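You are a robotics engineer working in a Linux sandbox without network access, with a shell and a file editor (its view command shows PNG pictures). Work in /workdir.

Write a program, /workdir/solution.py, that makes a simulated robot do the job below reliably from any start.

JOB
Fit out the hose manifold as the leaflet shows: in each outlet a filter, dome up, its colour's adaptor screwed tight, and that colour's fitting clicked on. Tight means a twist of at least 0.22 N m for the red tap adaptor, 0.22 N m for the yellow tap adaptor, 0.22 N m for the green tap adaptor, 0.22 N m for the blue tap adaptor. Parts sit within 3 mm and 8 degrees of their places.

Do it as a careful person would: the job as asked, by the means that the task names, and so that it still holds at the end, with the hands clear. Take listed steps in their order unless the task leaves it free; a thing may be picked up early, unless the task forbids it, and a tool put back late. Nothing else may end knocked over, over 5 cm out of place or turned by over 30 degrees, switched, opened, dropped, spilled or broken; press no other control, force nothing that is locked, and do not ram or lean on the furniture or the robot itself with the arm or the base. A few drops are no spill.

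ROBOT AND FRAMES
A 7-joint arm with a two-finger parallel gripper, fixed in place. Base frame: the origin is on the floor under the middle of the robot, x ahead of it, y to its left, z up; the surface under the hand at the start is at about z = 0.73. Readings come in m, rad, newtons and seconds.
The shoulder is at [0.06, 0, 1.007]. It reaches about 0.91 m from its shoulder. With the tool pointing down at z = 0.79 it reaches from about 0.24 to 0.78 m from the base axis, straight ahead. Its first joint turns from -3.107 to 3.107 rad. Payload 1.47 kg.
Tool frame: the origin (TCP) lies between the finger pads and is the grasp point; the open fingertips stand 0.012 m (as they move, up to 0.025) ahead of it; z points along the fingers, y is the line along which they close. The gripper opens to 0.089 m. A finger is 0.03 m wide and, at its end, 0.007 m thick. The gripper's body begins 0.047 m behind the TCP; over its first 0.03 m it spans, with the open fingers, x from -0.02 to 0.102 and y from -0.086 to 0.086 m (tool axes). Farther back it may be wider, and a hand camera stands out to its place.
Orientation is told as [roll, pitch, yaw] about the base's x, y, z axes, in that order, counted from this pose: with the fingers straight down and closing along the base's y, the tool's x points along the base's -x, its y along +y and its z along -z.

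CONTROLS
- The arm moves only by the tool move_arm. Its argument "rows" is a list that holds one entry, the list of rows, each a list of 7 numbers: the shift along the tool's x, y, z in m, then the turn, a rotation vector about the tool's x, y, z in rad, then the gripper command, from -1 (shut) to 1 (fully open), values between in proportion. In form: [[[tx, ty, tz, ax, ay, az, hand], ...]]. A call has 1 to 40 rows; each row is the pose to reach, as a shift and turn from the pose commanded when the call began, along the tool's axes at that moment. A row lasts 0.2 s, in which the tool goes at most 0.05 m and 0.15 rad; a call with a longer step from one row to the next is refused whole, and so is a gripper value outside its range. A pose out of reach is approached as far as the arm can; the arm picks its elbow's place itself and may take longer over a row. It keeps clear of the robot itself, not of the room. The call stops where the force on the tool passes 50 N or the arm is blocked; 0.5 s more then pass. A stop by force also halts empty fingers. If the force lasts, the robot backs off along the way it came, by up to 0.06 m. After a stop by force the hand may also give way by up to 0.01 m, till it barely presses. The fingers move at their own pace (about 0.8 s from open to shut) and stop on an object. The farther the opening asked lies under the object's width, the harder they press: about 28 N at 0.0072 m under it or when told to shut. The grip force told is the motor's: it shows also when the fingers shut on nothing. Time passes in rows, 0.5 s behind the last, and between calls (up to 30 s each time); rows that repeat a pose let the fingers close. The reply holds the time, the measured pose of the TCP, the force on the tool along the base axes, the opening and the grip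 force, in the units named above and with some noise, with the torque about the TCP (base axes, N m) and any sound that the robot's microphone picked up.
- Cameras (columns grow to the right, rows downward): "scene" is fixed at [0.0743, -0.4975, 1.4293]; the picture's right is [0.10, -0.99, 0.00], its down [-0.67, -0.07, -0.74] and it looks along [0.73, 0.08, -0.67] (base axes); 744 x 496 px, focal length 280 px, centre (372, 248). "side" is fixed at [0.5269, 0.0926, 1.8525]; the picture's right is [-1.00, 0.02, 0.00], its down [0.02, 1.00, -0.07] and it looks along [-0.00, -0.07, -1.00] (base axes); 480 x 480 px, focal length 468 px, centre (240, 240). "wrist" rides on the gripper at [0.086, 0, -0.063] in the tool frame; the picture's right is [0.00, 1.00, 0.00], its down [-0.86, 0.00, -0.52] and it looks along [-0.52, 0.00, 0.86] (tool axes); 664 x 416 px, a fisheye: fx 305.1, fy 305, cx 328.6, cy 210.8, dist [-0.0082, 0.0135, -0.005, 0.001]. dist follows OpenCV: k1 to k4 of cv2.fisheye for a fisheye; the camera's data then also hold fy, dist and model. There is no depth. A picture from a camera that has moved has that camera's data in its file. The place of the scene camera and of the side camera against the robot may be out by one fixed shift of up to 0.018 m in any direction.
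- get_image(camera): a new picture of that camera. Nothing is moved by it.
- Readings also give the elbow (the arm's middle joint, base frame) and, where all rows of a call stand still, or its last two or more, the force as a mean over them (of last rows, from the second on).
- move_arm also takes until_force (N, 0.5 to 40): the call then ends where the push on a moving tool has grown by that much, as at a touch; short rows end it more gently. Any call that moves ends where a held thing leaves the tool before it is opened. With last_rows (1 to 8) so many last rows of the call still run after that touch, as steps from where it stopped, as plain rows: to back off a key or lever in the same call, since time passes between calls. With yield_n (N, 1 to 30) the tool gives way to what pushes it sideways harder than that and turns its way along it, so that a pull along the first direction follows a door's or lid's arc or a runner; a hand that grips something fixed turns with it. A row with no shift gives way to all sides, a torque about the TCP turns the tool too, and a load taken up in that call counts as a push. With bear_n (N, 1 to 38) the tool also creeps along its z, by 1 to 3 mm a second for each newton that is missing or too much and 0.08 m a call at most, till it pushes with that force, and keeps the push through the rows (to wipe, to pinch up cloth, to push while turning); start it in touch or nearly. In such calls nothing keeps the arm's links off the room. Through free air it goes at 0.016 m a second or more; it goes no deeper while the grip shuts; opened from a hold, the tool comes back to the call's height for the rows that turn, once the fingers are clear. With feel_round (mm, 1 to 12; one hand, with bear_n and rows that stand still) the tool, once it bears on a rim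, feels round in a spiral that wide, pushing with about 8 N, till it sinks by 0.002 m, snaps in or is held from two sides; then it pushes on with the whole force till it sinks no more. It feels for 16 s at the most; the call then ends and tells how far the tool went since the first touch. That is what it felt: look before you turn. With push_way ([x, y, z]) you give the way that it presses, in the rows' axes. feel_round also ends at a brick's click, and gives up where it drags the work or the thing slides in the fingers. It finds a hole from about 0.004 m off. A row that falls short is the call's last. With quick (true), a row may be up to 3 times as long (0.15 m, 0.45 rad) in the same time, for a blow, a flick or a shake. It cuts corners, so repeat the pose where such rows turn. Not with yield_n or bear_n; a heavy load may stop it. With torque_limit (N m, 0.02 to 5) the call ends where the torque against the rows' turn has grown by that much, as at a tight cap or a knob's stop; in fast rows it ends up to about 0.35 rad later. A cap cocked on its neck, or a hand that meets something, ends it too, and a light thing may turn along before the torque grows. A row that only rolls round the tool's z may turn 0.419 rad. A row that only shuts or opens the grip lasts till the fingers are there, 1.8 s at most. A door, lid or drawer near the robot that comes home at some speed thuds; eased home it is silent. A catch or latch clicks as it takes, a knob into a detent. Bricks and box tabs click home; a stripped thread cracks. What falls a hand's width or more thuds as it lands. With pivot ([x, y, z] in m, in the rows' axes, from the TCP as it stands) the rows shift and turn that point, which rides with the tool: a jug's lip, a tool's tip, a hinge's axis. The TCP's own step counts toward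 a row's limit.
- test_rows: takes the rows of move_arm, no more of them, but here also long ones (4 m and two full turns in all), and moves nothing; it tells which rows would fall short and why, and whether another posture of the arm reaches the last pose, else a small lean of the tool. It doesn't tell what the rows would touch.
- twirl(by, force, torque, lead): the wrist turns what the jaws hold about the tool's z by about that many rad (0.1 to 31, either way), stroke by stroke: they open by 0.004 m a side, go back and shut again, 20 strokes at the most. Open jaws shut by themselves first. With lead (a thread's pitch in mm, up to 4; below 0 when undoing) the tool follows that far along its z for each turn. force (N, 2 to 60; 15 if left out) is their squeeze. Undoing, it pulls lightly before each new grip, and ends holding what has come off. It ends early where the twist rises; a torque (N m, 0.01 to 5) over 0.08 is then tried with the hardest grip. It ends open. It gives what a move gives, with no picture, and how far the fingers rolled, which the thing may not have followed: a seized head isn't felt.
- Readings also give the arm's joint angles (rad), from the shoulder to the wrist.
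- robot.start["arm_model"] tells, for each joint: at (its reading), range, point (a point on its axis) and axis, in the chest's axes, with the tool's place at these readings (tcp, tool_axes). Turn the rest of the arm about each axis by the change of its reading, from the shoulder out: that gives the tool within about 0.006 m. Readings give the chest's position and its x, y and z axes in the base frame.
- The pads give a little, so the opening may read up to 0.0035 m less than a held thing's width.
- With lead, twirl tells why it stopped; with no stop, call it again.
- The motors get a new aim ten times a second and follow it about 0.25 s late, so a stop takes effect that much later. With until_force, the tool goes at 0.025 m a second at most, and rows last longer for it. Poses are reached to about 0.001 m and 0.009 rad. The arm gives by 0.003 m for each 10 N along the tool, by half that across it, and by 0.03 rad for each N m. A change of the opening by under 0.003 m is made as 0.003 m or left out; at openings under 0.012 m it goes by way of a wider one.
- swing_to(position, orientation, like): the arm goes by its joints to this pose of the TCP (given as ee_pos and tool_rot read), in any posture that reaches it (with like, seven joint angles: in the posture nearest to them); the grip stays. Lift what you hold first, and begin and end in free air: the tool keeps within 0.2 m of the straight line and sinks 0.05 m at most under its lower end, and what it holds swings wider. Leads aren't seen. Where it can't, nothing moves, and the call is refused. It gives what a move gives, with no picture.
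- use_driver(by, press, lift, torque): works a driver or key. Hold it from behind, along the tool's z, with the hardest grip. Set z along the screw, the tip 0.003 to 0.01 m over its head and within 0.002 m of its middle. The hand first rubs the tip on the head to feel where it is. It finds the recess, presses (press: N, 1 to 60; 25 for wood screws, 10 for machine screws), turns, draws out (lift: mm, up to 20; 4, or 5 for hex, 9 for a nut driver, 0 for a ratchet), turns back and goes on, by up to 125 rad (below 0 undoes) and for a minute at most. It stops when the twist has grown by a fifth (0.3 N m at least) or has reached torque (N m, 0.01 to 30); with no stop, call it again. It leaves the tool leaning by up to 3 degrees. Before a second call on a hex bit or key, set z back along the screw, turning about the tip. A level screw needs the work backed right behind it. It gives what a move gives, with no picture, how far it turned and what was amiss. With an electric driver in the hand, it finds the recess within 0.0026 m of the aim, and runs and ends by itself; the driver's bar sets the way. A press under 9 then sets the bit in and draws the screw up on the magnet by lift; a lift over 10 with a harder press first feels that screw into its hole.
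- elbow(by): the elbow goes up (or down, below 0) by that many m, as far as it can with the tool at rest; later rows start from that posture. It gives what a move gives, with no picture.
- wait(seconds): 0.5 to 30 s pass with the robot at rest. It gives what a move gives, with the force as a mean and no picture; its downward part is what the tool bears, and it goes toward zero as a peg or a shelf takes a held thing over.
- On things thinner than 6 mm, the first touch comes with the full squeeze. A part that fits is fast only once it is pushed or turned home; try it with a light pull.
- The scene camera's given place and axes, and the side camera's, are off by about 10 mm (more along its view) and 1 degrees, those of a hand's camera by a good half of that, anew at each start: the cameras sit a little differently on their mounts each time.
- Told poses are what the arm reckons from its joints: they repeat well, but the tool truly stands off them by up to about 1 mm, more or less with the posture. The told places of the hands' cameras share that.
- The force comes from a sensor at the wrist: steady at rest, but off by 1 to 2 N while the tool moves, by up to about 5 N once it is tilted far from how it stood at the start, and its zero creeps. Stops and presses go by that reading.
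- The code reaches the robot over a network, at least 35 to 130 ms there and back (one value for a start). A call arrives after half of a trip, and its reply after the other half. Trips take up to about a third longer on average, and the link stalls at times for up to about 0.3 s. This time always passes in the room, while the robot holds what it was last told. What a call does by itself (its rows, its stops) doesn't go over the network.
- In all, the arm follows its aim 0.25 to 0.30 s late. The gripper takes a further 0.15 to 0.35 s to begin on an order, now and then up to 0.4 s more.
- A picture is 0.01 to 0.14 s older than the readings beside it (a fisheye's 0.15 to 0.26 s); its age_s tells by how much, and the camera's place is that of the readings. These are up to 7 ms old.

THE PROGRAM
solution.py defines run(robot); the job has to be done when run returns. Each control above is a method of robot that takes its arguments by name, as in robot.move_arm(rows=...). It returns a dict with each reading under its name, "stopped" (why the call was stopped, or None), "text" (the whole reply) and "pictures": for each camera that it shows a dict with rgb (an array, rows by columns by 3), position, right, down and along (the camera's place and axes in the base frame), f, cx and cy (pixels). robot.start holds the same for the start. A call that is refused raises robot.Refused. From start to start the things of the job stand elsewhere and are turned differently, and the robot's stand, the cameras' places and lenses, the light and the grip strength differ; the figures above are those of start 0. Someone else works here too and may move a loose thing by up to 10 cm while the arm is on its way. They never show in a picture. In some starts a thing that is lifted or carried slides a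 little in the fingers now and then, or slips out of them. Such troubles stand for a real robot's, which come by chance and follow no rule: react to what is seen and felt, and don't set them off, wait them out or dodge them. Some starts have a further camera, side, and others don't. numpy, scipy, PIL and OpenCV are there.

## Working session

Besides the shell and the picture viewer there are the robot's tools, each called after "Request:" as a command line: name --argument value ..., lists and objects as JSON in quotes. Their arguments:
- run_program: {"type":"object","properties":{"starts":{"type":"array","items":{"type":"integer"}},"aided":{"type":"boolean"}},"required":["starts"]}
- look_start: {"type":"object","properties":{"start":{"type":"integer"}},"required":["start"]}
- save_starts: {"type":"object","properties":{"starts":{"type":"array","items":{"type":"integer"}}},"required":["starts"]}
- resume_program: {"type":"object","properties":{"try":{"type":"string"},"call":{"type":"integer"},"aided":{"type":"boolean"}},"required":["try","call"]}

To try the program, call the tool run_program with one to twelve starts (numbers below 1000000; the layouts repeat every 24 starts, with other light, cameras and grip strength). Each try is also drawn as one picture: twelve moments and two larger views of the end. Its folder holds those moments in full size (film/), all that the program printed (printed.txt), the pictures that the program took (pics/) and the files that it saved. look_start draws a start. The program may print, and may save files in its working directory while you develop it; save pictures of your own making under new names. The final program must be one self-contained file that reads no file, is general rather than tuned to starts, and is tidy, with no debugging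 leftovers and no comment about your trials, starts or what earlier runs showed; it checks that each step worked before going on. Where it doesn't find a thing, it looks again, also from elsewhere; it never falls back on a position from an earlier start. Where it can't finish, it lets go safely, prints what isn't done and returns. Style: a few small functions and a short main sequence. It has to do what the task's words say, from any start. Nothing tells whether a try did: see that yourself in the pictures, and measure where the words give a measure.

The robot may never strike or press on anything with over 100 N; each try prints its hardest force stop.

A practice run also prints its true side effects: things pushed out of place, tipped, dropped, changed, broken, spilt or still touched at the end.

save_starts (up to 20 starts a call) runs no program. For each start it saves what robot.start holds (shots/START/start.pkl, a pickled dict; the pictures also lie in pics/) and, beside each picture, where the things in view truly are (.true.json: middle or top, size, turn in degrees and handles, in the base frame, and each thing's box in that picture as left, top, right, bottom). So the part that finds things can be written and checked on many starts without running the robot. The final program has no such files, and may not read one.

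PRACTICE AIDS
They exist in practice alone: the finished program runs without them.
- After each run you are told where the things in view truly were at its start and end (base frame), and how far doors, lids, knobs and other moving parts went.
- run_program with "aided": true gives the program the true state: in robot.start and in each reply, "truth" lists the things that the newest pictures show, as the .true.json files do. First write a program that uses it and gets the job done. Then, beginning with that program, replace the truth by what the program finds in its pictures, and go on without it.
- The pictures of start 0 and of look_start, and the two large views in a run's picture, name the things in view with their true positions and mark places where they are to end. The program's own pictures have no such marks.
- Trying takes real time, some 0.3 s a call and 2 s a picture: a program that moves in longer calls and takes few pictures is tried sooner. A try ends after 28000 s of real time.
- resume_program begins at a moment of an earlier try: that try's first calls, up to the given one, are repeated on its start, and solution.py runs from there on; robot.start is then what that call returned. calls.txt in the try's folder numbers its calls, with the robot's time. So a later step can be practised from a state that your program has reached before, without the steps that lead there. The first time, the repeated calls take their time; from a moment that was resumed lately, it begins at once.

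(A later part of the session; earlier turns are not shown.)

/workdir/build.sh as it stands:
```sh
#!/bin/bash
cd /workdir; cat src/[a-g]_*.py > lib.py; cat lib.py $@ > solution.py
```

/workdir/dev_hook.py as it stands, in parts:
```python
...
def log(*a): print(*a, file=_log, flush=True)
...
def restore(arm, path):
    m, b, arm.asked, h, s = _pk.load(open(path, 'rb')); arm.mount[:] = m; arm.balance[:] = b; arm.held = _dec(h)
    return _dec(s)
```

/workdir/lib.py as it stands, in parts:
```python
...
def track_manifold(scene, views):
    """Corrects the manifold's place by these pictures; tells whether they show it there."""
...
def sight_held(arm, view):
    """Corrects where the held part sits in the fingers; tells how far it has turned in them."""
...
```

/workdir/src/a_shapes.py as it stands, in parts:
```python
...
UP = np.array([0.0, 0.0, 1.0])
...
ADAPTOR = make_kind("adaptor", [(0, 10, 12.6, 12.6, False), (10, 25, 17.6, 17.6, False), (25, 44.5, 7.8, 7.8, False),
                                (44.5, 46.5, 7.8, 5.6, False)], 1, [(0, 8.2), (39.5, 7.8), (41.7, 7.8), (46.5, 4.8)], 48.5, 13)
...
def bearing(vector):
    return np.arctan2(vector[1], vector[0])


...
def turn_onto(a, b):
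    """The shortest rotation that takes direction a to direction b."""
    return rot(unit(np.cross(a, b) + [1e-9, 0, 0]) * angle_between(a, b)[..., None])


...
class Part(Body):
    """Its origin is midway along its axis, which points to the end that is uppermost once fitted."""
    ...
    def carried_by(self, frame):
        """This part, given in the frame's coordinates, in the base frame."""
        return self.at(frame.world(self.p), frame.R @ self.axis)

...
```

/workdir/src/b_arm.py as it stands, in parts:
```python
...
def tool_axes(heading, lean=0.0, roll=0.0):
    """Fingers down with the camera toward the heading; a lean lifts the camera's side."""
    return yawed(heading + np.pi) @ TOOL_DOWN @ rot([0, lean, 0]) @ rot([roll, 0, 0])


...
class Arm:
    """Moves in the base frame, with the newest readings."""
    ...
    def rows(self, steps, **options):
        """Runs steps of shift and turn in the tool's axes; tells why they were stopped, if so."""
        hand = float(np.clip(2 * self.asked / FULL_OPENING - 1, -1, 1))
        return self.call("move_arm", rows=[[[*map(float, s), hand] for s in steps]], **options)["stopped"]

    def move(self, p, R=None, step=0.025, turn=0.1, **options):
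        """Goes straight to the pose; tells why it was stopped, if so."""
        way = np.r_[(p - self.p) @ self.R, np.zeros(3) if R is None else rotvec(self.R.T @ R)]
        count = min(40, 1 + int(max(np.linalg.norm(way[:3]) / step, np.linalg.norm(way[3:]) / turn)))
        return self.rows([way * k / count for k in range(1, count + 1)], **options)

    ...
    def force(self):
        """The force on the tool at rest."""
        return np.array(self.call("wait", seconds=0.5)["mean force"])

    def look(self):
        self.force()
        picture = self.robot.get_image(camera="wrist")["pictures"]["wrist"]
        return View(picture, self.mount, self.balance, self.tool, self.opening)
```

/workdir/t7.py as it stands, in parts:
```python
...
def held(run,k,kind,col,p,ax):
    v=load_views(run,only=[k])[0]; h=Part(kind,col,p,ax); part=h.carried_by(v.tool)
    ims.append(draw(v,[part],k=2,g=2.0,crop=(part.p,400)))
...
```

```bash
cd /workdir && cat src/d_plan.py; ls runs
```

```text
# ---------------------------------------------------------------- planning

HOVER = 0.06
Grasp = namedtuple("Grasp", "p R way q opening")
Landing = namedtuple("Landing", "part R q")


class Scene:
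    """Where everything is thought to be."""

    def __init__(self, board, manifold, leaflet, ends):
        self.board, self.manifold, self.leaflet, self.ends = board, manifold, leaflet, ends
        self.parts = []
        self.reserved = []

    def floor(self, points):
        return self.board.p[2] - BOARD_SIZE[2] * (self.board.inset(points) < 0.002)

    def ground_distance(self, points):
        return np.minimum(points[..., 2] - self.board.p[2] + BOARD_SIZE[2], self.board.distance(points))

    def gap(self, part):
        """By how much the part floats over the ground or sinks into it."""
        points = part.hulls()[0]
        return abs(np.min(points[:, 2] - self.floor(points)))

    def clearance(self, points, radii, skip=None, headroom=0.002):
        """The room, up to 0.03, that each set of spheres has beyond a small safety margin."""
        radii = np.broadcast_to(radii, points.shape[:-1])
        y = points[..., 1]
        room = np.min([self.ground_distance(points) - headroom, self.leaflet.distance(points) - 0.006,
                       y - self.ends[0] - 0.02, self.ends[1] - y - 0.02], 0) - radii
        for body in [self.manifold, *self.reserved, *(part for part in self.parts if part is not skip)]:
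            extent = 0.06 if isinstance(body, Part) else 0.22
            near = np.linalg.norm(points - body.p, axis=-1) < extent + radii
            room[near] = np.minimum(room[near], body.distance(points[near]) - radii[near] - 0.003)
        return np.minimum(room.min(-1), 0.03)

    def hand_room(self, p, R, opening, skip=None, held=None, headroom=0.002):
        spheres = hand_spheres(opening)
        if held is not None:
            spheres = np.vstack([spheres, np.c_[held.hulls()[0][::3], np.zeros(8 * len(held.kind.profile))]])
        return self.clearance(spheres[:, :3] @ R.swapaxes(-1, -2) + p[..., None, :], spheres[:, 3], skip, headroom)

    def spots(self, part):
        """Level, free places within easy reach where the part could be put down."""
        points = grid(self.board.p[0] + np.arange(-0.24, 0.1, 0.04), self.board.p[1] + np.arange(-0.36, 0.37, 0.04), [0])
        points[:, 2] = self.floor(points)
        free = np.abs(self.board.inset(points)) > 0.035
        free &= np.abs(np.hypot(points[:, 0], points[:, 1]) - 0.54) < 0.16
        for body in [self.manifold, *self.reserved, *(other for other in self.parts if other is not part)]:
            free &= body.distance(points + 0.015 * UP) > 0.06
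        return points[free]


def workable(scene, model, p, R, way, opening, skip=None, rise=HOVER):
    """For hand poses that are approached along `way`: postures, and a cost that is infinite if they won't do."""
    room = np.min([scene.hand_room(p + back * way, R, opening, skip) for back in (0, rise / 3, rise)], 0)
    q, cost = np.zeros((len(p), 7)), np.full(len(p), np.inf)
    free = np.flatnonzero(room > 0)
    if len(free):
        low, there = model.solve(p[free], R[free])
        q[free], above = model.solve((p + rise * way)[free], R[free])
        good = there & above & (np.abs(q[free] - low).max(1) < 0.6) & (scene.clearance(*model.arm_spheres(low), skip) > 0)
        strain = np.maximum(0, 0.9 - low[:, 3]) + 0.3 * np.maximum(0, np.abs(low[:, 6]) - 2.3) + np.maximum(0, -1.1 - low[:, 5])
        cost[free] = np.where(good, strain + 60 * np.maximum(0, 0.005 - room[free]), np.inf)
    return q, cost


def grip_width(kind):
    return 2 * kind.grip[2]


def pad_overlap(kind, slant, spots):
    """How well a pad holds with the part's base at these spots (x, z from the fingertip) and this slant."""
    along = np.array([np.sin(slant), -np.cos(slant)])
    line = spots[:, None] + np.outer(np.linspace(*kind.grip[:2], 12), along)
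    inside = -outside_by(np.abs(line - [0, -PAD_LENGTH / 2]) - [PAD_HALF_WIDTH, PAD_LENGTH / 2 - 0.0015])
    length = (inside > 0).mean(1) * (kind.grip[1] - kind.grip[0])
    quality = np.minimum(length / min(0.016, kind.grip[1] - kind.grip[0]), 1) + np.clip(inside.max(1) / 0.008, 0, 1)
    lowest = np.min((grid([-PAD_HALF_WIDTH, PAD_HALF_WIDTH], [0, -PAD_LENGTH]) - spots[:, None]) @ along, 1)
    return quality * (lowest > (0.004 if abs(slant) < 1.3 or kind is FILTER else -1))


def side_grasps(scene, model, part):
    """Grasps across the part, cheapest first. The slant is the angle from its axis to the hand's back."""
    kind, opening = part.kind, grip_width(part.kind) + (0.018 if part.kind is FILTER else 0.013)
    upper = unit(UP - part.axis * part.axis[2] + 1e-6 * part.R[:, 0])
    across = rot(np.outer(np.radians(np.arange(0, 360, 10)), part.axis)) @ np.cross(upper, part.axis)
    across = across[np.abs(across[:, 2]) < 0.55]
    tips = grid([-PAD_HALF_WIDTH, PAD_HALF_WIDTH], np.array([-1, 1]) * (opening / 2 + 0.007), [fingertip(opening - 0.008)])
    found = []
    for slant in np.radians(np.r_[-165:-70:15, -70:71:5, 75:166:15]):
        along = np.array([np.sin(slant), 0, -np.cos(slant)])
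        grips = grid(np.linspace(-0.014, 0.014, 15), [0], np.linspace(-0.02, 0.006, 14))
        bases = grips - along * np.mean(kind.grip[:2])
        quality = pad_overlap(kind, slant, bases[:, ::2]) - 10 * np.abs(grips[:, 0])
        middles = bases + along * kind.length / 2 + UP * fingertip(grip_width(kind))
        for y in across:
            R = np.c_[part.axis, y, np.cross(part.axis, y)] @ np.array([along, [0, 1, 0], np.cross(along, [0, 1, 0])])
            if R[2, 2] < -0.3:
                p = part.p - middles @ R.T
                score = quality * (scene.ground_distance(p[:, None] + tips @ R.T).min(1) > 0.003)
                if score.max() > 0.9:
                    found.append((p[score.argmax()], R, 2 - score.max() + 1.5 * abs(y[2]) + 0.5 * (1 + R[2, 2]), slant))
    if not found:
        return []
    p, R, cost, slants = map(np.array, zip(*found))
    way = unit(UP - R[:, :, 1] * R[:, 2:, 1] - 0.6 * R[:, :, 2])
    q, strain = workable(scene, model, p, R, way, opening, part)
    return [(cost[i] + strain[i], slants[i], Grasp(p[i], R[i], way[i], q[i], opening))
            for i in np.argsort(cost + strain) if np.isfinite(strain[i])]


def top_grasp(scene, model, part):
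    """A grasp straight down an upright part, as is needed to fit it, or None."""
    if part.axis[2] < np.cos(0.15):
        return None
    opening = grip_width(part.kind) + 0.02
    turns = np.radians(np.arange(-180, 180, 15))
    R = tool_axes(bearing(part.p) + turns)
    p = np.tile(part.foot + UP * (part.kind.tips + fingertip(grip_width(part.kind))), (len(R), 1))
    q, cost = workable(scene, model, p, R, UP, opening, part)
    best = np.argmin(cost + 0.1 * np.abs(turns))
    return Grasp(p[best], R[best], UP, q[best], opening) if np.isfinite(cost[best]) else None


def can_stand_up(scene, model, part, spots, headings):
    """Whether the part could be stood up if it lay at these spots with its foot toward these headings."""
    cost = 0.0
    for lean, height in ((0.96, 0.03), (-0.61, 0.036)):
        R = tool_axes(headings, lean)
        cost = cost + workable(scene, model, spots + UP * height, R, UP, 0.05, part)[1]
    return cost


def best_landing(scene, model, part, hand, tilt):
    """The best way to put the part down from a hand at this pose, with its axis that far from upright."""
    middle, along, opening = (part.p - hand.p) @ hand.R, part.axis @ hand.R, grip_width(part.kind) + 0.021
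    slant = np.arctan2(along[0], -along[2])
    spots = scene.spots(part)
    index, headings = grid(np.arange(len(spots)), np.radians(np.arange(-180, 180, 30))).T
    spots = spots[index.astype(int)]
    R = tool_axes(headings, slant - np.sign(slant) * tilt)
    axes = R @ along
    places = spots + UP * (part.depth(axes[0]) if len(axes) else 0)
    p = places - R @ middle
    cost = 1.5 * np.linalg.norm(spots - part.p, axis=1) + 1.5 * np.linalg.norm(spots - scene.manifold.p, axis=1)
    cost += 0.1 * np.linalg.norm(rotvec(R @ hand.R.T), axis=1) if len(R) else 0
    free = np.flatnonzero(scene.hand_room(p, R, opening, part) > 0)
    order = free[np.argsort(cost[free])]
    for batch in np.split(order, range(150, len(order), 150)) if len(order) else []:
        q, strain = workable(scene, model, p[batch], R[batch], UP, opening, part)
        if tilt > 1.3 and part.kind is not FILTER:
            strain += can_stand_up(scene, model, part, spots[batch], np.arctan2(-axes[batch, 1], -axes[batch, 0]))
        best = np.argmin(cost[batch] + strain)
        if np.isfinite(strain[best]):
            i = batch[best]
            return Landing(part.at(places[i], axes[i]), R[i], q[best])
    return None


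def plan_move(scene, model, part):
    """A grasp and a landing that leave the part upright in easy reach, or else lying ready for that."""
    options = side_grasps(scene, model, part)
    tilts = (0.0, 0.35, 0.7, 2.1) if part.kind is FILTER else (0.0, np.pi / 2)
    for worst in (1.6, np.inf):
        for tilt in tilts:
            tried = set()
            for cost, slant, grasp in options:
                lean = slant - np.sign(slant) * tilt
                if cost < worst and -0.65 < lean < 1.15 and slant not in tried and len(tried) < 6:
                    tried.add(slant)
                    landing = best_landing(scene, model, part, grasp, tilt)
                    if landing is not None:
                        return grasp, landing
    raise Trouble(f"no way to take the {part}")


def plan_landing(scene, model, held, hand):
    """Some way to put down the held part, upright if possible."""
    for tilt in (0.0, np.pi / 2, 0.3, 2.1, 0.7, 1.2, 2.6):
        landing = best_landing(scene, model, held.carried_by(hand), hand, tilt)
        if landing is not None:
            return landing
    raise Trouble(f"nowhere to put the {held}")


def plan_slide(scene):
    """The nearest pose with all outlets over the board (None if they are), and the parts in the way there."""
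    manifold = scene.manifold
    yaw, ends = bearing(manifold.R[:, 0]), grid([OUTLET_X["red"], OUTLET_X["blue"]], [0], [0])
    if scene.board.inset(manifold.world(ends)).min() > 0.012 and np.hypot(*manifold.world(ends).T[:2]).max() < 0.72:
        return None, []
    moves = grid(np.linspace(-0.04, 0.16, 21), np.linspace(-0.14, 0.14, 15), np.radians(np.linspace(-90, 90, 25)))
    outlets = ends @ yawed(yaw + moves[:, 2]).swapaxes(1, 2) + (manifold.p + moves * [1, 1, 0])[:, None]
    inset, reach = scene.board.inset(outlets).min(1), np.linalg.norm(outlets[..., :2], axis=2).max(1)
    cost = np.linalg.norm(moves * [1, 1, 0.12], axis=1) + 2 * np.maximum(0, 0.04 - inset) + 2 * np.maximum(0, reach - 0.66)
    moves, cost = (value[(inset > 0.022) & (reach < 0.71)] for value in (moves, cost))
    places = np.array([part.p for part in scene.parts]).reshape(-1, 3)
    radii = np.array([0.014 if part.kind is FILTER else 0.03 for part in scene.parts])
    room = np.ones((len(moves), len(places)))
    for share in np.linspace(0, 1, 9):
        offsets = (places - (manifold.p + share * moves * [1, 1, 0])[:, None]) @ yawed(yaw + share * moves[:, 2])
        gap = outside_by(np.abs(offsets[..., :2]) - PLATE_SIZE[:2] / 2) - radii
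        allowed = np.minimum(gap - 0.002, 0.008) if share == 0 else allowed
        room = np.minimum(room, gap - allowed)
    best = np.argmin(cost + np.sum(room < 0, 1) + np.sum(np.maximum(0, 0.025 - gap), 1))
    target = Manifold([*(manifold.p[:2] + moves[best, :2]), scene.board.p[2]], yawed(yaw + moves[best, 2]))
    return target, [part for part, left in zip(scene.parts, room[best]) if left < 0]


003_start0
004_start0
005_start1
005_start11
005_start12
005_start13
005_start14
005_start20
005_start21
005_start22
005_start3
005_start5
005_start6
005_start7
006_start11
006_start12
006_start13
006_start14
006_start20
006_start6
007_start0
007_start11
007_start12
007_start13
007_start14
008_start0
009_start0
010_start0
011_start0
012_start0
012_start1
012_start3
012_start5
```

```bash
cd /workdir && ls runs/012_start0 | head -30; grep -n -E "short|seat|TROUBLE|CHECK|held |twirl [0-9]" runs/012_start0/log.txt | cut -c1-220
```

```text
calls.txt
cp_0.pkl
cp_1.pkl
cp_2.pkl
cp_3.pkl
cp_4.pkl
cp_5.pkl
cp_6.pkl
cp_7.pkl
film
film.png
log.txt
pics
printed.txt
solution.py
view000.pkl
view001.pkl
view002.pkl
view003.pkl
view004.pkl
view005.pkl
view006.pkl
view007.pkl
view008.pkl
view009.pkl
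view010.pkl
view011.pkl
view012.pkl
view013.pkl
view014.pkl
18:CHECKPOINT 0 call 51
41:held filter [-0.0002 -0.      0.0239] [ 0. -0. -1.] | 0.40 [-0.3851  0.2891  0.0159] 0.00 | 0.63 [-4.8637  0.3408  4.2428] 0.01 24
45:short 0.007218525048103053
51:seat filter [-0.0621 -1.4002  0.0431] [0.0044 0.0005 1.    ] 0.47 25
52:CHECKPOINT 1 call 99
63:held filter [-0.0001  0.      0.0234] [ 0.002 -0.    -1.   ] | 0.47 [-0.3403  0.1866  0.2098] 0.00 | 0.60 [-4.7235  0.1381  4.2724] 0.02 30
67:short 0.007025838519717831
73:seat filter [ 0.0617 -1.2122  0.073 ] [-0.0019  0.0023  1.    ] 0.47 31
74:CHECKPOINT 2 call 128
85:held filter [0.0005 0.     0.0224] [-0.005 -0.    -1.   ] | 0.43 [-0.5213  0.2918 -0.0563] 0.00 | 0.63 [-4.9912  0.3067  4.0821] 0.02 36
89:short 0.00723803659296407
95:seat filter [-0.19   -1.0523  0.2279] [0.0029 0.001  1.    ] 0.46 37
96:CHECKPOINT 3 call 157
107:held filter [-0.0002 -0.      0.0234] [ 0.002 -0.    -1.   ] | 0.40 [-0.4435  0.2504 -0.0276] 0.00 | 0.57 [-4.8943  0.193   4.19  ] 0.02 42
111:short 0.007267796176937735
117:seat filter [-0.1788 -1.3867 -0.1162] [ 0.0086 -0.0003  1.    ] 0.48 43
118:CHECKPOINT 4 call 186
132:held red adaptor [0.     0.     0.0147] [ 0.9064 -0.     -0.4224] | 2.47 [-0.6654  0.8301  0.4304] 0.00 | 2.27 [-1.5979  0.6417  1.648 ] 0.03 48
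150:held red adaptor [0.0003 0.     0.0144] [-0.005 -0.    -1.   ] | 2.47 [-0.7291  0.4543  0.0801] 0.00 | 2.32 [-3.5982  0.3066  2.9799] 0.04 52
154:short 0.013593714089955133
155:TROUBLE the adaptor caught on the outlet's rim
157:held red adaptor [-0.0005  0.0005  0.0145] [-0.0051  0.0016 -1.    ] | 2.43 [0.024  0.0598 0.1846] 0.00 | 2.33 [-0.7186  0.0288  2.026 ] 0.06 53
159:held red adaptor [-0.0004  0.0005  0.0147] [-0.005   0.0027 -1.    ] | 2.48 [-0.2404 -0.0454  0.0257] 0.00 | 2.28 [-0.7291 -0.0405  2.8678] 0.10 54
180:held red adaptor [ 0.     -0.      0.0135] [ 0.002 -0.    -1.   ] | 2.48 [-0.3785  0.4545 -0.2497] 0.00 | 2.19 [-1.4309  0.4152  3.2312] 0.09 61
184:short 0.010925851443759571
185:TROUBLE the adaptor caught on the outlet's rim
187:held red adaptor [-0.0004  0.0005  0.0133] [ 0.0017  0.0015 -1.    ] | 2.46 [-0.2111  0.2943  0.2488] 0.00 | 2.18 [-0.8485  0.2016  3.1272] 0.11 62
189:held red adaptor [-0.0006  0.0007  0.0135] [ 0.0016  0.0022 -1.    ] | 2.44 [-0.196  -0.296  -0.1455] 0.00 | 2.24 [-0.7955 -0.2802  2.7861] 0.10 63
210:held red adaptor [0.0007 0.     0.0137] [-0.002 -0.    -1.   ] | 2.46 [-0.511   0.3307 -0.0887] 0.00 | 2.23 [ 1.408   0.3924 -3.2619] 0.01 70
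214:short 0.011093210051207558
215:TROUBLE the adaptor caught on the outlet's rim
217:held red adaptor [0.0002 0.0003 0.0137] [-0.0022  0.0013 -1.    ] | 2.45 [-0.0944  0.1684  0.1594] 0.00 | 2.30 [-0.9005  0.177   2.0929] 0.05 71
219:held red adaptor [0.0001 0.0005 0.0138] [-0.0023  0.0028 -1.    ] | 2.46 [ 0.0495 -0.1981 -0.0313] 0.00 | 2.21 [-0.6197 -0.1911  2.8606] 0.10 72
240:held red adaptor [ 0.0009 -0.      0.0135] [-0. -0. -1.] | 2.45 [-0.2912  0.5319 -0.0755] 0.00 | 2.19 [-1.2257  0.4793  3.2716] 0.09 79
244:short 0.010368196101854688
245:TROUBLE the adaptor caught on the outlet's rim
247:held red adaptor [0.0006 0.0005 0.0135] [-0.0004 -0.0002 -1.    ] | 2.44 [-0.5309 -0.1095 -0.089 ] 0.00 | 2.26 [-3.5015 -0.2548  2.9354] 0.04 80
249:held red adaptor [0.     0.0004 0.0134] [-0.0005 -0.0009 -1.    ] | 2.47 [ 0.2242 -0.1864  0.0125] 0.00 | 2.31 [-0.6921 -0.172   2.0695] 0.05 81
270:held red adaptor [-0.0001 -0.      0.0136] [ 0.002 -0.    -1.   ] | 2.47 [-0.3055  0.4024 -0.046 ] 0.00 | 2.24 [ 1.7949  0.3869 -3.4476] 0.02 88
274:short 0.005771712396793416
276:twirl 17.994 None
278:twirl 18.919 the twist at the wrist rose to the torque asked for
284:seat red adaptor [ 0.087   0.12   -0.1969] [-0.0125  0.0183  0.9998] 0.68 89
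285:CHECKPOINT 5 call 406
298:held yellow adaptor [ 0.0005 -0.      0.0129] [-0.002 -0.    -1.   ] | 1.64 [ 0.2706 -0.328   0.2929] 0.00 | 1.81 [ 4.2057 -0.9418  3.5417] 0.63 94
299:TROUBLE the yellow adaptor has turned in the fingers
301:held yellow adaptor [ 0.0047 -0.0009  0.0165] [ 0.5867 -0.     -0.8098] | 2.04 [-0.3564 -0.5061 -0.0227] 0.00 | 1.89 [ 0.1834  0.4599 -3.996 ] 0.14 95
305:held yellow adaptor [ 0.0044 -0.0014  0.0165] [ 0.5867  0.0009 -0.8098] | 2.18 [ 0.4257  0.2333 -0.4696] 0.00 | 2.18 [ 4.4808  0.2741 -3.8358] 0.56 96
327:held yellow adaptor [ 0.0059 -0.      0.0136] [ 0.9674 -0.      0.2533] | 2.49 [ 0.9995  0.1227 -0.8003] 0.00 | 2.46 [-0.8461  0.1097  1.4046] 0.01 103
348:held yellow adaptor [0.001  0.     0.0154] [ 0.8175 -0.     -0.5759] | 2.09 [ 0.2912 -0.1988  0.2377] 0.00 | 2.33 [3.6603 0.2213 5.331 ] 0.63 107
368:held yellow adaptor [-0.0017 -0.      0.0187] [ 0.007 -0.    -1.   ] | 1.67 [0.9945 0.2214 0.2713] 0.00 | 1.83 [-1.1743 -0.9255  3.6434] 0.48 111
369:TROUBLE the yellow adaptor has turned in the fingers
371:held yellow adaptor [-0.0028 -0.0009  0.0224] [ 0.4667  0.0004 -0.8844] | 1.89 [-0.1584 -0.0027 -0.2617] 0.00 | 1.98 [5.9647 0.403  3.8276] 0.51 112
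375:held yellow adaptor [ 0.0031 -0.0005  0.0262] [ 0.8392  0.0012 -0.5438] | 2.07 [-0.0837 -0.0341 -0.2751] 0.00 | 2.09 [-0.3998  1.7385 -3.5231] 0.02 113
403:held yellow adaptor [0.0013 0.     0.0157] [ 0.9073 -0.     -0.4206] | 2.42 [-0.3034  0.4287  1.043 ] 0.00 | 2.27 [ 1.685  -0.0701 -2.4511] 0.08 120
423:held yellow adaptor [-0.0002  0.      0.0143] [-0.002 -0.    -1.   ] | 2.35 [-0.2434  0.3066 -0.4772] 0.00 | 2.22 [-3.8014  0.306   3.5001] 0.06 124
427:short 0.011488335177241349
428:TROUBLE the adaptor caught on the outlet's rim
430:held yellow adaptor [-0.0005  0.0003  0.0138] [-0.0023  0.0016 -1.    ] | 2.31 [-0.1783  0.4647  0.2082] 0.00 | 2.26 [-3.4946  0.4187  3.655 ] 0.04 125
432:held yellow adaptor [-0.0007  0.0008  0.014 ] [-0.0024  0.0034 -1.    ] | 2.34 [-0.209  -0.2481  0.1682] 0.00 | 2.35 [-3.5789 -0.237   3.7192] 0.05 126
453:held yellow adaptor [0.0001 0.     0.0147] [-0. -0. -1.] | 2.38 [-0.3545  0.2855 -0.1124] 0.00 | 2.23 [-3.6671  0.2136  3.4609] 0.05 133
457:short 0.012034187486391623
458:TROUBLE the adaptor caught on the outlet's rim
460:held yellow adaptor [-0.0003  0.0003  0.0145] [-0.0002  0.0009 -1.    ] | 2.38 [-0.1258  0.0186  0.0831] 0.00 | 2.27 [-1.3708  0.0066  2.5595] 0.04 134
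462:held yellow adaptor [-0.0004  0.0003  0.0146] [-0.0003  0.0013 -1.    ] | 2.36 [-0.1254  0.1965 -0.0252] 0.00 | 2.34 [-3.3891  0.1973  3.4824] 0.05 135
483:held yellow adaptor [ 0.0001 -0.      0.0139] [-0. -0. -1.] | 2.31 [-0.5855  0.3608  0.1286] 0.00 | 2.20 [-3.9974  0.314   3.7348] 0.05 142
487:short 0.01218978984861896
488:TROUBLE the adaptor caught on the outlet's rim
490:held yellow adaptor [-0.0005  0.0004  0.014 ] [-0.0001  0.0003 -1.    ] | 2.34 [-0.0679 -0.1515  0.0095] 0.00 | 2.24 [-3.5881 -0.1017  3.7375] 0.05 143
492:held yellow adaptor [-0.0005  0.0002  0.014 ] [-0.      0.0005 -1.    ] | 2.35 [0.0576 0.181  0.0852] 0.00 | 2.36 [-3.5317  0.1039  3.931 ] 0.05 144
513:held yellow adaptor [-0.0003  0.      0.014 ] [ 0.002 -0.    -1.   ] | 2.32 [-0.1318  0.3423 -0.2311] 0.00 | 2.19 [-3.5638  0.3138  3.4772] 0.05 151
517:short 0.010449657193836392
518:TROUBLE the adaptor caught on the outlet's rim
520:held yellow adaptor [-0.0004  0.0003  0.0137] [ 0.0016  0.0018 -1.    ] | 2.32 [-0.2237  0.2518  0.1384] 0.00 | 2.24 [-3.5834  0.1778  3.5922] 0.04 152
522:held yellow adaptor [-0.0007  0.0006  0.0139] [ 0.0016  0.0034 -1.    ] | 2.38 [-0.1877 -0.1437  0.1427] 0.00 | 2.35 [-3.4649 -0.2091  3.6085] 0.05 153
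543:held yellow adaptor [-0.     -0.      0.0143] [-0.005 -0.    -1.   ] | 2.37 [-0.3448  0.2917 -0.0459] 0.00 | 2.23 [-3.8446  0.204   3.7571] 0.05 160
547:short 0.005634250640531802
549:twirl 17.994 None
551:twirl 18.919 the twist at the wrist rose to the torque asked for
557:seat yellow adaptor [-0.0116  0.0227  0.1175] [-0.0045  0.0135  0.9999] 0.74 161
558:CHECKPOINT 6 call 764
572:held green adaptor [ 0.0032 -0.      0.0204] [ 0.9055 -0.     -0.4242] | 2.54 [-0.3321  0.2246  0.4904] 0.00 | 2.48 [-1.2856  0.1424  1.4808] 0.01 166
594:held green adaptor [-0.0007  0.      0.0157] [ 0.002 -0.    -1.   ] | 2.41 [-0.5635  0.3368 -0.6799] 0.00 | 2.34 [-3.1788  0.1093  1.8899] 0.03 170
598:short 0.01318402980163702
599:TROUBLE the adaptor caught on the outlet's rim
601:held green adaptor [-0.0013  0.0003  0.0151] [ 0.0019  0.     -1.    ] | 2.43 [0.4893 0.0252 0.0715] 0.00 | 2.32 [-1.7934 -0.1652  2.1147] 0.04 171
603:held green adaptor [-0.0008  0.0004  0.0151] [ 0.002   0.0001 -1.    ] | 2.40 [-0.2769  0.232  -0.2737] 0.00 | 2.30 [-3.0391 -0.0033  2.4403] 0.03 172
624:held green adaptor [ 0.0013 -0.      0.014 ] [-0.001 -0.    -1.   ] | 2.37 [-0.2387  0.5338 -0.4516] 0.00 | 2.21 [-3.4604  0.2452  2.8786] 0.04 179
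628:short 0.012221875424728301
629:TROUBLE the adaptor caught on the outlet's rim
631:held green adaptor [0.001  0.0005 0.0136] [-0.0011  0.0015 -1.    ] | 2.40 [ 0.233  -0.1855 -0.0487] 0.00 | 2.34 [-2.1914 -0.1799  2.2258] 0.03 180
633:held green adaptor [0.0013 0.0003 0.0135] [-0.001   0.0028 -1.    ] | 2.44 [ 0.049   0.2386 -0.0712] 0.00 | 2.34 [-2.4531  0.0638  2.2947] 0.03 181
654:held green adaptor [-0.0001 -0.      0.0144] [ 0.003 -0.    -1.   ] | 2.47 [ 0.226   0.7212 -0.3084] 0.00 | 2.26 [-2.7553  0.4115  2.7251] 0.04 188
658:short 0.012679664212534414
659:TROUBLE the adaptor caught on the outlet's rim
661:held green adaptor [0.0002 0.0007 0.0141] [ 0.0028 -0.0001 -1.    ] | 2.43 [ 0.1973 -0.436  -0.1494] 0.00 | 2.33 [-2.3038 -0.3512  2.3671] 0.03 189
663:held green adaptor [0.0004 0.0003 0.014 ] [ 0.0029 -0.0005 -1.    ] | 2.41 [-0.0148  0.0448 -0.2304] 0.00 | 2.33 [-2.5649 -0.1371  2.3259] 0.03 190
684:held green adaptor [-0.0003 -0.      0.0134] [ 0.002 -0.    -1.   ] | 2.37 [ 0.4222  0.4089 -0.3621] 0.00 | 2.22 [-2.8546  0.1696  2.8734] 0.04 197
688:short 0.012667262921004396
689:TROUBLE the adaptor caught on the outlet's rim
691:held green adaptor [0.0001 0.0004 0.0131] [ 0.0019  0.002  -1.    ] | 2.39 [-0.1594 -0.0681  0.0071] 0.00 | 2.27 [-2.6194 -0.1545  2.3919] 0.02 198
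693:held green adaptor [-0.0001  0.0003  0.0131] [ 0.0021  0.0037 -1.    ] | 2.44 [ 0.3668  0.0633 -0.2658] 0.00 | 2.33 [-2.5281 -0.0993  2.6195] 0.03 199
714:held green adaptor [0.0004 0.     0.0137] [ 0.004 -0.    -1.   ] | 2.42 [ 0.0969  0.4384 -0.5719] 0.00 | 2.24 [-3.0247  0.147   2.584 ] 0.04 206
718:short 0.005870306047470519
720:twirl 17.994 None
722:twirl 19.146 the twist at the wrist rose to the torque asked for
728:seat green adaptor [ 0.0407 -0.2353  0.1761] [-0.014   0.0245  0.9996] 0.74 207
729:CHECKPOINT 7 call 988
743:held blue adaptor [0.0011 0.     0.0163] [ 0.8656 -0.     -0.5007] | 2.39 [-0.4772  0.1713  0.6311] 0.00 | 2.42 [-2.4121 -0.0758  2.4607] 0.15 212
765:held blue adaptor [0.0005 0.     0.0131] [-0.002 -0.    -1.   ] | 2.42 [ 0.0769  0.6785 -0.4292] 0.00 | 2.26 [-3.0598  0.4128  2.7475] 0.04 216
769:short 0.01303145525634053
770:TROUBLE the adaptor caught on the outlet's rim
772:held blue adaptor [0.0006 0.0007 0.0126] [-0.0018  0.0036 -1.    ] | 2.40 [0.4713 0.5083 0.0249] 0.00 | 2.30 [-1.9473  0.3028  2.1733] 0.03 217
774:held blue adaptor [0.001  0.0012 0.0126] [-0.0016  0.0058 -1.    ] | 2.40 [-0.3784 -0.5733 -0.6576] 0.00 | 2.34 [-3.1002 -0.5489  1.9681] 0.02 218
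795:held blue adaptor [-0.0002 -0.      0.0146] [-0.002 -0.    -1.   ] | 2.34 [-0.0261  0.2973 -0.4067] 0.00 | 2.23 [-2.4589  0.1554  1.8281] 0.04 225
799:short 0.012725746633050039
800:TROUBLE the adaptor caught on the outlet's rim
802:held blue adaptor [-0.0002  0.0003  0.0141] [-0.0019  0.0012 -1.    ] | 2.40 [-0.3512  0.0639 -0.1199] 0.00 | 2.27 [-2.615  -0.0642  1.9233] 0.04 226
804:held blue adaptor [-0.0006  0.0004  0.014 ] [-0.0016  0.0018 -1.    ] | 2.41 [ 0.2848  0.161  -0.0486] 0.00 | 2.35 [-0.3863  0.1354  1.7749] 0.06 227
825:held blue adaptor [-0.0002  0.      0.014 ] [-0.002 -0.    -1.   ] | 2.36 [ 0.1162  0.5452 -0.3984] 0.00 | 2.30 [-2.3229  0.3252  1.8281] 0.03 234
828:short 0.013554105347104328
829:TROUBLE the adaptor caught on the outlet's rim
831:held blue adaptor [-0.0001  0.0005  0.0136] [-0.0019  0.0002 -1.    ] | 2.35 [0.1925 0.0242 0.0351] 0.00 | 2.31 [-0.4627  0.0016  1.8935] 0.06 235
833:held blue adaptor [0.0001 0.0006 0.0136] [-0.0017  0.0002 -1.    ] | 2.40 [-0.0081 -0.2885 -0.3385] 0.00 | 2.31 [-2.4382 -0.3185  1.7658] 0.04 236
854:held blue adaptor [ 0.     -0.      0.0144] [-0. -0. -1.] | 2.34 [ 0.1625  0.4573 -0.4672] 0.00 | 2.29 [-2.5706  0.2587  2.1919] 0.02 243
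858:short 0.012162471109329664
859:TROUBLE the adaptor caught on the outlet's rim
861:held blue adaptor [0.0002 0.0005 0.0139] [ 0.0001  0.0008 -1.    ] | 2.36 [-0.0469 -0.0316 -0.1615] 0.00 | 2.32 [-0.7982 -0.0332  1.765 ] 0.06 244
863:held blue adaptor [0.0001 0.0004 0.0137] [ 0.0005  0.0004 -1.    ] | 2.39 [ 0.2479  0.1943 -0.3511] 0.00 | 2.34 [-2.4173  0.0529  2.3426] 0.03 245
884:held blue adaptor [ 0.0002 -0.      0.0142] [ 0.002 -0.    -1.   ] | 2.37 [ 0.0424  0.3211 -0.3703] 0.00 | 2.23 [-2.5688  0.154   1.9891] 0.04 252
888:short 0.012698549754508348
889:TROUBLE the adaptor caught on the outlet's rim
891:held blue adaptor [0.0002 0.0003 0.0139] [ 0.002  0.002 -1.   ] | 2.32 [ 0.1666  0.0411 -0.081 ] 0.00 | 2.32 [-0.6505  0.036   1.9235] 0.06 253
893:held blue adaptor [0.0004 0.0004 0.0138] [ 0.0021  0.0029 -1.    ] | 2.41 [ 0.113  -0.0677 -0.3942] 0.00 | 2.26 [-2.2616 -0.1332  1.6651] 0.04 254
914:held blue adaptor [ 0.0008 -0.      0.0139] [-0. -0. -1.] | 2.35 [-0.021   0.2581 -0.5734] 0.00 | 2.28 [-2.511   0.1347  1.9417] 0.03 261
918:short 0.010715062475305959
919:TROUBLE the adaptor caught on the outlet's rim
921:held blue adaptor [0.0008 0.0003 0.0133] [ 0.      0.0007 -1.    ] | 2.34 [-0.109   0.2902 -0.0738] 0.00 | 2.31 [-0.8308  0.2826  1.8175] 0.06 262
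923:held blue adaptor [0.0007 0.0005 0.0132] [ 0.0003  0.0009 -1.    ] | 2.35 [ 0.4517  0.001  -0.3672] 0.00 | 2.34 [-0.4903 -0.0215  1.8119] 0.06 263
944:held blue adaptor [ 0.0002 -0.      0.0135] [-0. -0. -1.] | 2.37 [-0.0063  0.5132 -0.3881] 0.00 | 2.27 [-2.6532  0.2357  2.1715] 0.02 270
948:short 0.011697059131731025
949:TROUBLE the adaptor caught on the outlet's rim
951:held blue adaptor [0.0002 0.0005 0.0131] [ 0.0001 -0.0001 -1.    ] | 2.37 [-0.0893 -0.083  -0.1716] 0.00 | 2.27 [-2.4516 -0.2562  2.1248] 0.02 271
953:held blue adaptor [0.0001 0.0004 0.0129] [ 0.0003 -0.0008 -1.    ] | 2.43 [-0.0677  0.1135 -0.1404] 0.00 | 2.37 [-2.4611  0.004   2.1969] 0.02 272
974:held blue adaptor [-0.0007 -0.      0.014 ] [ 0.007 -0.    -1.   ] | 2.39 [-0.334   0.5385 -0.4343] 0.00 | 2.28 [-2.8167  0.3555  2.0253] 0.02 279
978:short 0.00992185463170836
979:TROUBLE the adaptor caught on the outlet's rim
```

View /workdir/start0/pics/000_side.png

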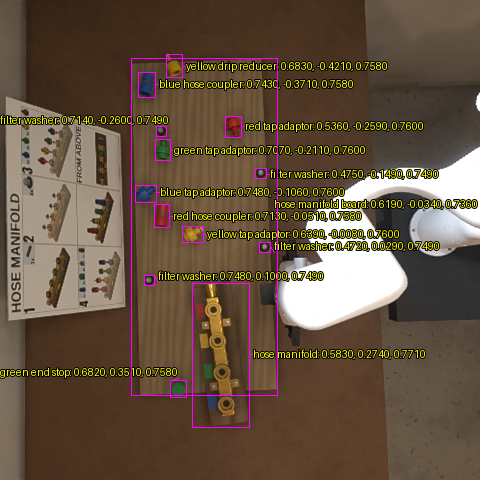

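```bash
cd /workdir && sed -n '149,155p;179,185p;269,280p;38,50p' runs/012_start0/log.txt | cut -c1-230; echo; grep -B3 "^short" runs/012_start1/log.txt | cut -c1-200 | sed -n 20,50p
```

```text
83 move_arm 2  t 148.7 [0.4727 0.0283 0.7733] w 0.012 F [ 0.1 -0.1  0. ] g 14.2  
84 move_arm 4  t 150.2 [0.4728 0.0284 0.834 ] w 0.012 F [-0.2 -0.3 -0.1] g 13.9  
85 swing_to   t 151.8 [0.5978 0.1146 0.8613] w 0.012 F [-0.1 -0.1 -0.3] g 13.8  
held filter [-0.0002 -0.      0.0239] [ 0. -0. -1.] | 0.40 [-0.3851  0.2891  0.0159] 0.00 | 0.63 [-4.8637  0.3408  4.2428] 0.01 24
88 move_arm 1  t 154.5 [0.6022 0.1136 0.8615] w 0.012 F [ 0.   0.  -0.2] g 13.3  
89 move_arm 5 {'until_force': 5} t 156.1 [0.6026 0.1147 0.8367] w 0.012 F [ 0.1 -0.2  0. ] g 13.7  
90 move_arm 19 {'until_force': 3} t 158.6 [0.6021 0.1144 0.8311] w 0.012 F [-0.4 -0.2  0.3] g 13.7 stopped in row 9: the force on the tool changed by as much as was asked; the commanded pose now lies on the row's line, as far alon
short 0.007218525048103053
91 move_arm 2  t 160.0 [0.6021 0.1144 0.831 ] w 0.0343 F [ 0.  -0.1 -0.2] g 0.1  
92 move_arm 5  t 161.7 [0.6019 0.1144 0.8912] w 0.0343 F [-0.1 -0.1 -0.1] g 0.0  
93 move_arm 2  t 163.6 [0.602  0.1144 0.8913] w 0.0889 F [ 0.  -0.1 -0.2] g 0.1  
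94 swing_to   t 165.1 [0.5748 0.1106 0.8934] w 0.0889 F [ 0.3  0.4 -0.1] g 0.1  
97 swing_to   t 167.9 [0.6098 0.1146 0.8959] w 0.0889 F [-0.1  0.2 -0.3] g 0.0  
226 swing_to   t 364.2 [0.598  0.1127 0.8697] w 0.0356 F [-0.1 -0.4 -0.4] g 27.6  
held red adaptor [0.0003 0.     0.0144] [-0.005 -0.    -1.   ] | 2.47 [-0.7291  0.4543  0.0801] 0.00 | 2.32 [-3.5982  0.3066  2.9799] 0.04 52
229 move_arm 1  t 368.1 [0.5978 0.1149 0.8707] w 0.0356 F [-0.1  0.  -0.2] g 28.2  
230 move_arm 6 {'until_force': 5} t 369.9 [0.5981 0.1132 0.8424] w 0.0356 F [-1.2 -0.3  2.5] g 28.0  
231 move_arm 20 {'until_force': 3} t 371.5 [0.5977 0.1132 0.8421] w 0.0356 F [-1.  -0.1  1.2] g 28.1 stopped in row 4: the force on the tool changed by as much as was asked; the commanded pose now lies on the row's line, as far al
short 0.013593714089955133
TROUBLE the adaptor caught on the outlet's rim
267 swing_to   t 432.0 [0.5982 0.1137 0.8696] w 0.0359 F [-0.2 -0.4 -0.3] g 27.9  
held red adaptor [ 0.     -0.      0.0135] [ 0.002 -0.    -1.   ] | 2.48 [-0.3785  0.4545 -0.2497] 0.00 | 2.19 [-1.4309  0.4152  3.2312] 0.09 61
270 move_arm 1  t 435.3 [0.5977 0.1137 0.8695] w 0.0359 F [ 0.  -0.2 -0.5] g 27.4  
271 move_arm 6 {'until_force': 5} t 437.1 [0.5966 0.1137 0.8402] w 0.0359 F [-0.3 -0.2 -0.5] g 28.3  
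272 move_arm 19 {'until_force': 3} t 438.7 [0.5966 0.1136 0.8383] w 0.0359 F [-0.5 -0.6 -0.4] g 28.0 stopped in row 5: the force on the tool changed by as much as was asked; the commanded pose now lies on the row's line, as far al
short 0.010925851443759571
TROUBLE the adaptor caught on the outlet's rim
390 swing_to   t 623.2 [0.5978 0.114  0.8685] w 0.0356 F [-0.2 -0.3 -0.6] g 27.5  
held red adaptor [-0.0001 -0.      0.0136] [ 0.002 -0.    -1.   ] | 2.47 [-0.3055  0.4024 -0.046 ] 0.00 | 2.24 [ 1.7949  0.3869 -3.4476] 0.02 88
393 move_arm 1  t 626.2 [0.5976 0.1135 0.8687] w 0.0356 F [-0.3 -0.4 -0.6] g 27.4  
394 move_arm 6 {'until_force': 5} t 628.0 [0.5975 0.1137 0.8404] w 0.0356 F [-0.3 -0.4 -0.4] g 27.5  
395 move_arm 19 {'until_force': 3} t 630.5 [0.5973 0.1136 0.8333] w 0.0356 F [-0.2 -0.5 -0.2] g 28.0 stopped in row 9: the force on the tool changed by as much as was asked; the commanded pose now lies on the row's line, as far al
short 0.005771712396793416
396 twirl  {'by': 18, 'force': 20, 'torque': 0.3, 'lead': 1.8} t 697.7 [0.597  0.1136 0.8298] w 0.0533 F [-0.1 -0.3 -0.1] g 0.1  
twirl 17.994 None
397 twirl  {'by': 18, 'force': 20, 'torque': 0.3, 'lead': 1.8} t 721.7 [0.5967 0.1137 0.8297] w 0.0533 F [ 0.  -0.6 -0.1] g 0.0 the twist at the wrist rose to the torque asked for 
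twirl 18.919 the twist at the wrist rose to the torque asked for
398 move_arm 2  t 722.8 [0.5967 0.1137 0.8297] w 0.0564 F [ 0.1 -0.5 -0.1] g 0.0  
399 move_arm 4  t 724.3 [0.5967 0.1137 0.8895] w 0.0564 F [ 0.1 -0.6 -0.3] g 0.0  

--
280 move_arm 1  t 430.6 [ 0.5622 -0.0841  0.8704] w 0.0356 F [-0.3  0.3  0. ] g 27.6  
281 move_arm 6 {'until_force': 5} t 432.4 [ 0.5622 -0.0843  0.8417] w 0.0356 F [-0.5  0.1 -0.1] g 28.0  
282 move_arm 20 {'until_force': 3} t 433.7 [ 0.5622 -0.0843  0.8414] w 0.0356 F [-0.9  0.2  0.2] g 28.1 stopped in row 3: the force on the tool changed by as much as was asked; the commanded pose now 
short 0.01280404270760993
--
held red adaptor [0.0006 0.     0.0133] [ 0.002 -0.    -1.   ] | 2.60 [ 0.4537  0.1062 -0.5562] 0.00 | 2.30 [-0.3846 -0.0399  2.7239] 0.10 68
321 move_arm 1  t 493.7 [ 0.5607 -0.0841  0.8694] w 0.0361 F [-0.2  0.   0. ] g 28.0  
322 move_arm 6 {'until_force': 5} t 495.9 [ 0.5615 -0.084   0.8406] w 0.0361 F [-0.4 -0.1  0.3] g 27.9 stopped in row 6: the force on the tool changed by as much as was asked; the commanded pose now l
short 0.013712773281695623
--
361 move_arm 1  t 554.5 [ 0.5623 -0.0837  0.8702] w 0.0361 F [-0.2  0.2 -0.4] g 27.9  
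362 move_arm 6 {'until_force': 5} t 556.3 [ 0.5621 -0.0836  0.841 ] w 0.0361 F [-0.4  0.   0.1] g 27.8  
363 move_arm 20 {'until_force': 3} t 557.5 [ 0.5624 -0.0838  0.84  ] w 0.0361 F [-0.8  0.  -0.3] g 27.9 stopped in row 3: the force on the tool changed by as much as was asked; the commanded pose now 
short 0.012040201548778051
--
402 move_arm 1  t 617.5 [ 0.5612 -0.0843  0.8693] w 0.0356 F [-0.3 -0.2 -0.1] g 27.7  
403 move_arm 6 {'until_force': 5} t 619.3 [ 0.5618 -0.0843  0.8402] w 0.0356 F [-0.1 -0.1  0.1] g 28.0  
404 move_arm 19 {'until_force': 3} t 621.0 [ 0.5618 -0.0847  0.8382] w 0.0356 F [-0.4 -0.1  0.5] g 27.9 stopped in row 5: the force on the tool changed by as much as was asked; the commanded pose now 
short 0.010955125531456722
--
443 move_arm 1  t 680.4 [ 0.5625 -0.0851  0.8704] w 0.0352 F [-0.2  0.3 -0.3] g 27.7  
444 move_arm 6 {'until_force': 5} t 682.2 [ 0.5626 -0.0843  0.841 ] w 0.0352 F [-0.2  0.3 -0.4] g 27.9  
445 move_arm 19 {'until_force': 3} t 683.7 [ 0.5627 -0.0843  0.8388] w 0.0352 F [-0.6  0.2 -0.2] g 27.5 stopped in row 5: the force on the tool changed by as much as was asked; the commanded pose now 
short 0.010693342918565163
--
484 move_arm 1  t 741.9 [ 0.5615 -0.0841  0.8704] w 0.0361 F [-0.2  0.2 -0.4] g 27.6  
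485 move_arm 6 {'until_force': 5} t 743.6 [ 0.5619 -0.0841  0.8411] w 0.0361 F [-0.4  0.1 -0.1] g 27.9  
486 move_arm 20 {'until_force': 3} t 745.3 [ 0.5618 -0.0844  0.8374] w 0.0361 F [-0.5  0.1 -0.4] g 27.9 stopped in row 5: the force on the tool changed by as much as was asked; the commanded pose now 
short 0.009503836631456708
--
```

```bash
cd /workdir && sed -n '215,232p' runs/012_start0/calls.txt | cut -c1-400; cat exp6.py
```

```text
215 347.2 s swing_to
216 348.3 s wait
217 348.4 s get_image
218 352.3 s swing_to
219 354.0 s move_arm
220 355.2 s wait
221 355.4 s get_image
222 356.5 s move_arm
223 358.8 s move_arm
224 360.4 s move_arm
225 361.9 s move_arm
226 364.2 s swing_to
227 365.3 s wait
228 365.4 s get_image
229 368.1 s move_arm
230 369.9 s move_arm
231 371.5 s move_arm
232 374.1 s move_arm

def present(arm, scene, colour):
    m=scene.manifold; home=m.home(arm.held.kind,colour).carried_by(m)
    h=bearing(-m.R[:,1]); h=h if np.cos(h-bearing(m.p))>-0.6 else h+np.pi
    R=tool_axes(h); lift=m.top(OUTLET_X[colour])-arm.held.kind.home+0.025
    travel(arm,scene,arm.model.solve(home.p+lift*UP-R@arm.held.p,R)[0][0])
    v=arm.look(); sight_held(arm,v); old=m.p; log('track',track_manifold(scene,[v]),scene.manifold.p-old)
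    m=scene.manifold; home=m.home(arm.held.kind,colour).carried_by(m)
    return home.p-R@arm.held.p,R

def short(r): return {k:r[k] for k in r if k not in ('text','pictures','chest axes','chest position','elbow','joint angles','tool_rot','joints allow a turn about the tool\'s z of')}
def run(robot):
    arm=Arm(robot); scene=restore(arm,'/workdir/runs/010_start0/cp_coupler.pkl')
    m=scene.manifold; home=m.home(COUPLER,'red').carried_by(m); R=arm.R; p=home.p-R@arm.held.p; log(p)
    arm.move(p+0.022*UP,R,step=0.01); creep(arm,p-0.003*UP,3,R); log('touch',arm.p-p,arm.force())
    for n in (20,28,36):
        arm.rows([np.zeros(6)]*12,bear_n=n); log(n,short(arm.reply),arm.p-p); arm.look()
        if 'click' in arm.reply['text']: break
    log(arm.reply['text'])
    arm.move(arm.p+0.012*UP,step=0.001,until_force=30); log(short(arm.reply),arm.p-p,arm.force())
    arm.grip(0.052); arm.held=None; arm.move(arm.p+0.1*UP); arm.look()
    R=tool_axes(2.1+0.45+np.pi*0-0.0,-0.43)
    R=rot([0,0,0.451])@tool_axes(np.pi,-0.43); q0=arm.model.solve([0.6018,-0.0147,0.8934],R)[0][0]; log(q0)
    q1=arm.model.solve([0.635,-0.011,0.8955],tool_axes(np.pi/2,1.134))[0][0]; log(q1)
    arm.swing(q0); log(arm.q)
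    try: arm.swing(q1); log('direct ok')
    except Trouble as t:
        log(t)
        for q in np.linspace(arm.q,q1,7)[1:]:
            try: arm.swing(q); log(q,arm.q)
            except Trouble as t: log(q,t)
```

```bash
cd /workdir && cat > exp7.py <<'EOF'

def run(robot):
    arm=Arm(robot); scene=restore(arm,'/workdir/runs/012_start0/cp_4.pkl')
    arm.asked=0.0232
    arm.held=Part(ADAPTOR,'red',[0,0,0.0144],[0,0,-1.])
    v=arm.look(); sight_held(arm,v); track_manifold(scene,[v])
    R=tool_axes(bearing(-arm.R[:,0])+np.pi); 
    R=turn_onto(arm.R[:,2],-UP)@arm.R
    home=scene.manifold.home(ADAPTOR,'red').carried_by(scene.manifold)
    p=home.p-R@arm.held.p; log('target',p,'home',home.p,R)
    for dx,dy in [(0,0),(1,0),(-1,0),(0,1),(0,-1),(2,0),(-2,0),(0,2),(0,-2),(3.5,0),(-3.5,0),(0,3.5),(0,-3.5)]:
        o=np.array([dx,dy,0])/1000
        arm.move(p+o+0.02*UP,R,step=0.005); arm.move(p+o+0.018*UP,R,step=0.005)
        f0=arm.force(); out=[]
        for h in range(16,2,-1):
            arm.rows([[0,0,0.002 if h==16 else 0.001,0,0,0]]*3)
            f=np.array(arm.reply['mean force'])-f0
            out.append(f'{(arm.p[2]-p[2])*1000:.1f}:{f[2]:.1f}')
            if np.linalg.norm(f)>3: break
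        log('MAP',dx,dy,((arm.p-p)*1000).round(1),f.round(1),' '.join(out))
        arm.rows([[0,0,-0.005*k,0,0,0] for k in (1,2,3)])
EOF
./build.sh dev_hook.py exp7.py
```

```text
(no output)
```

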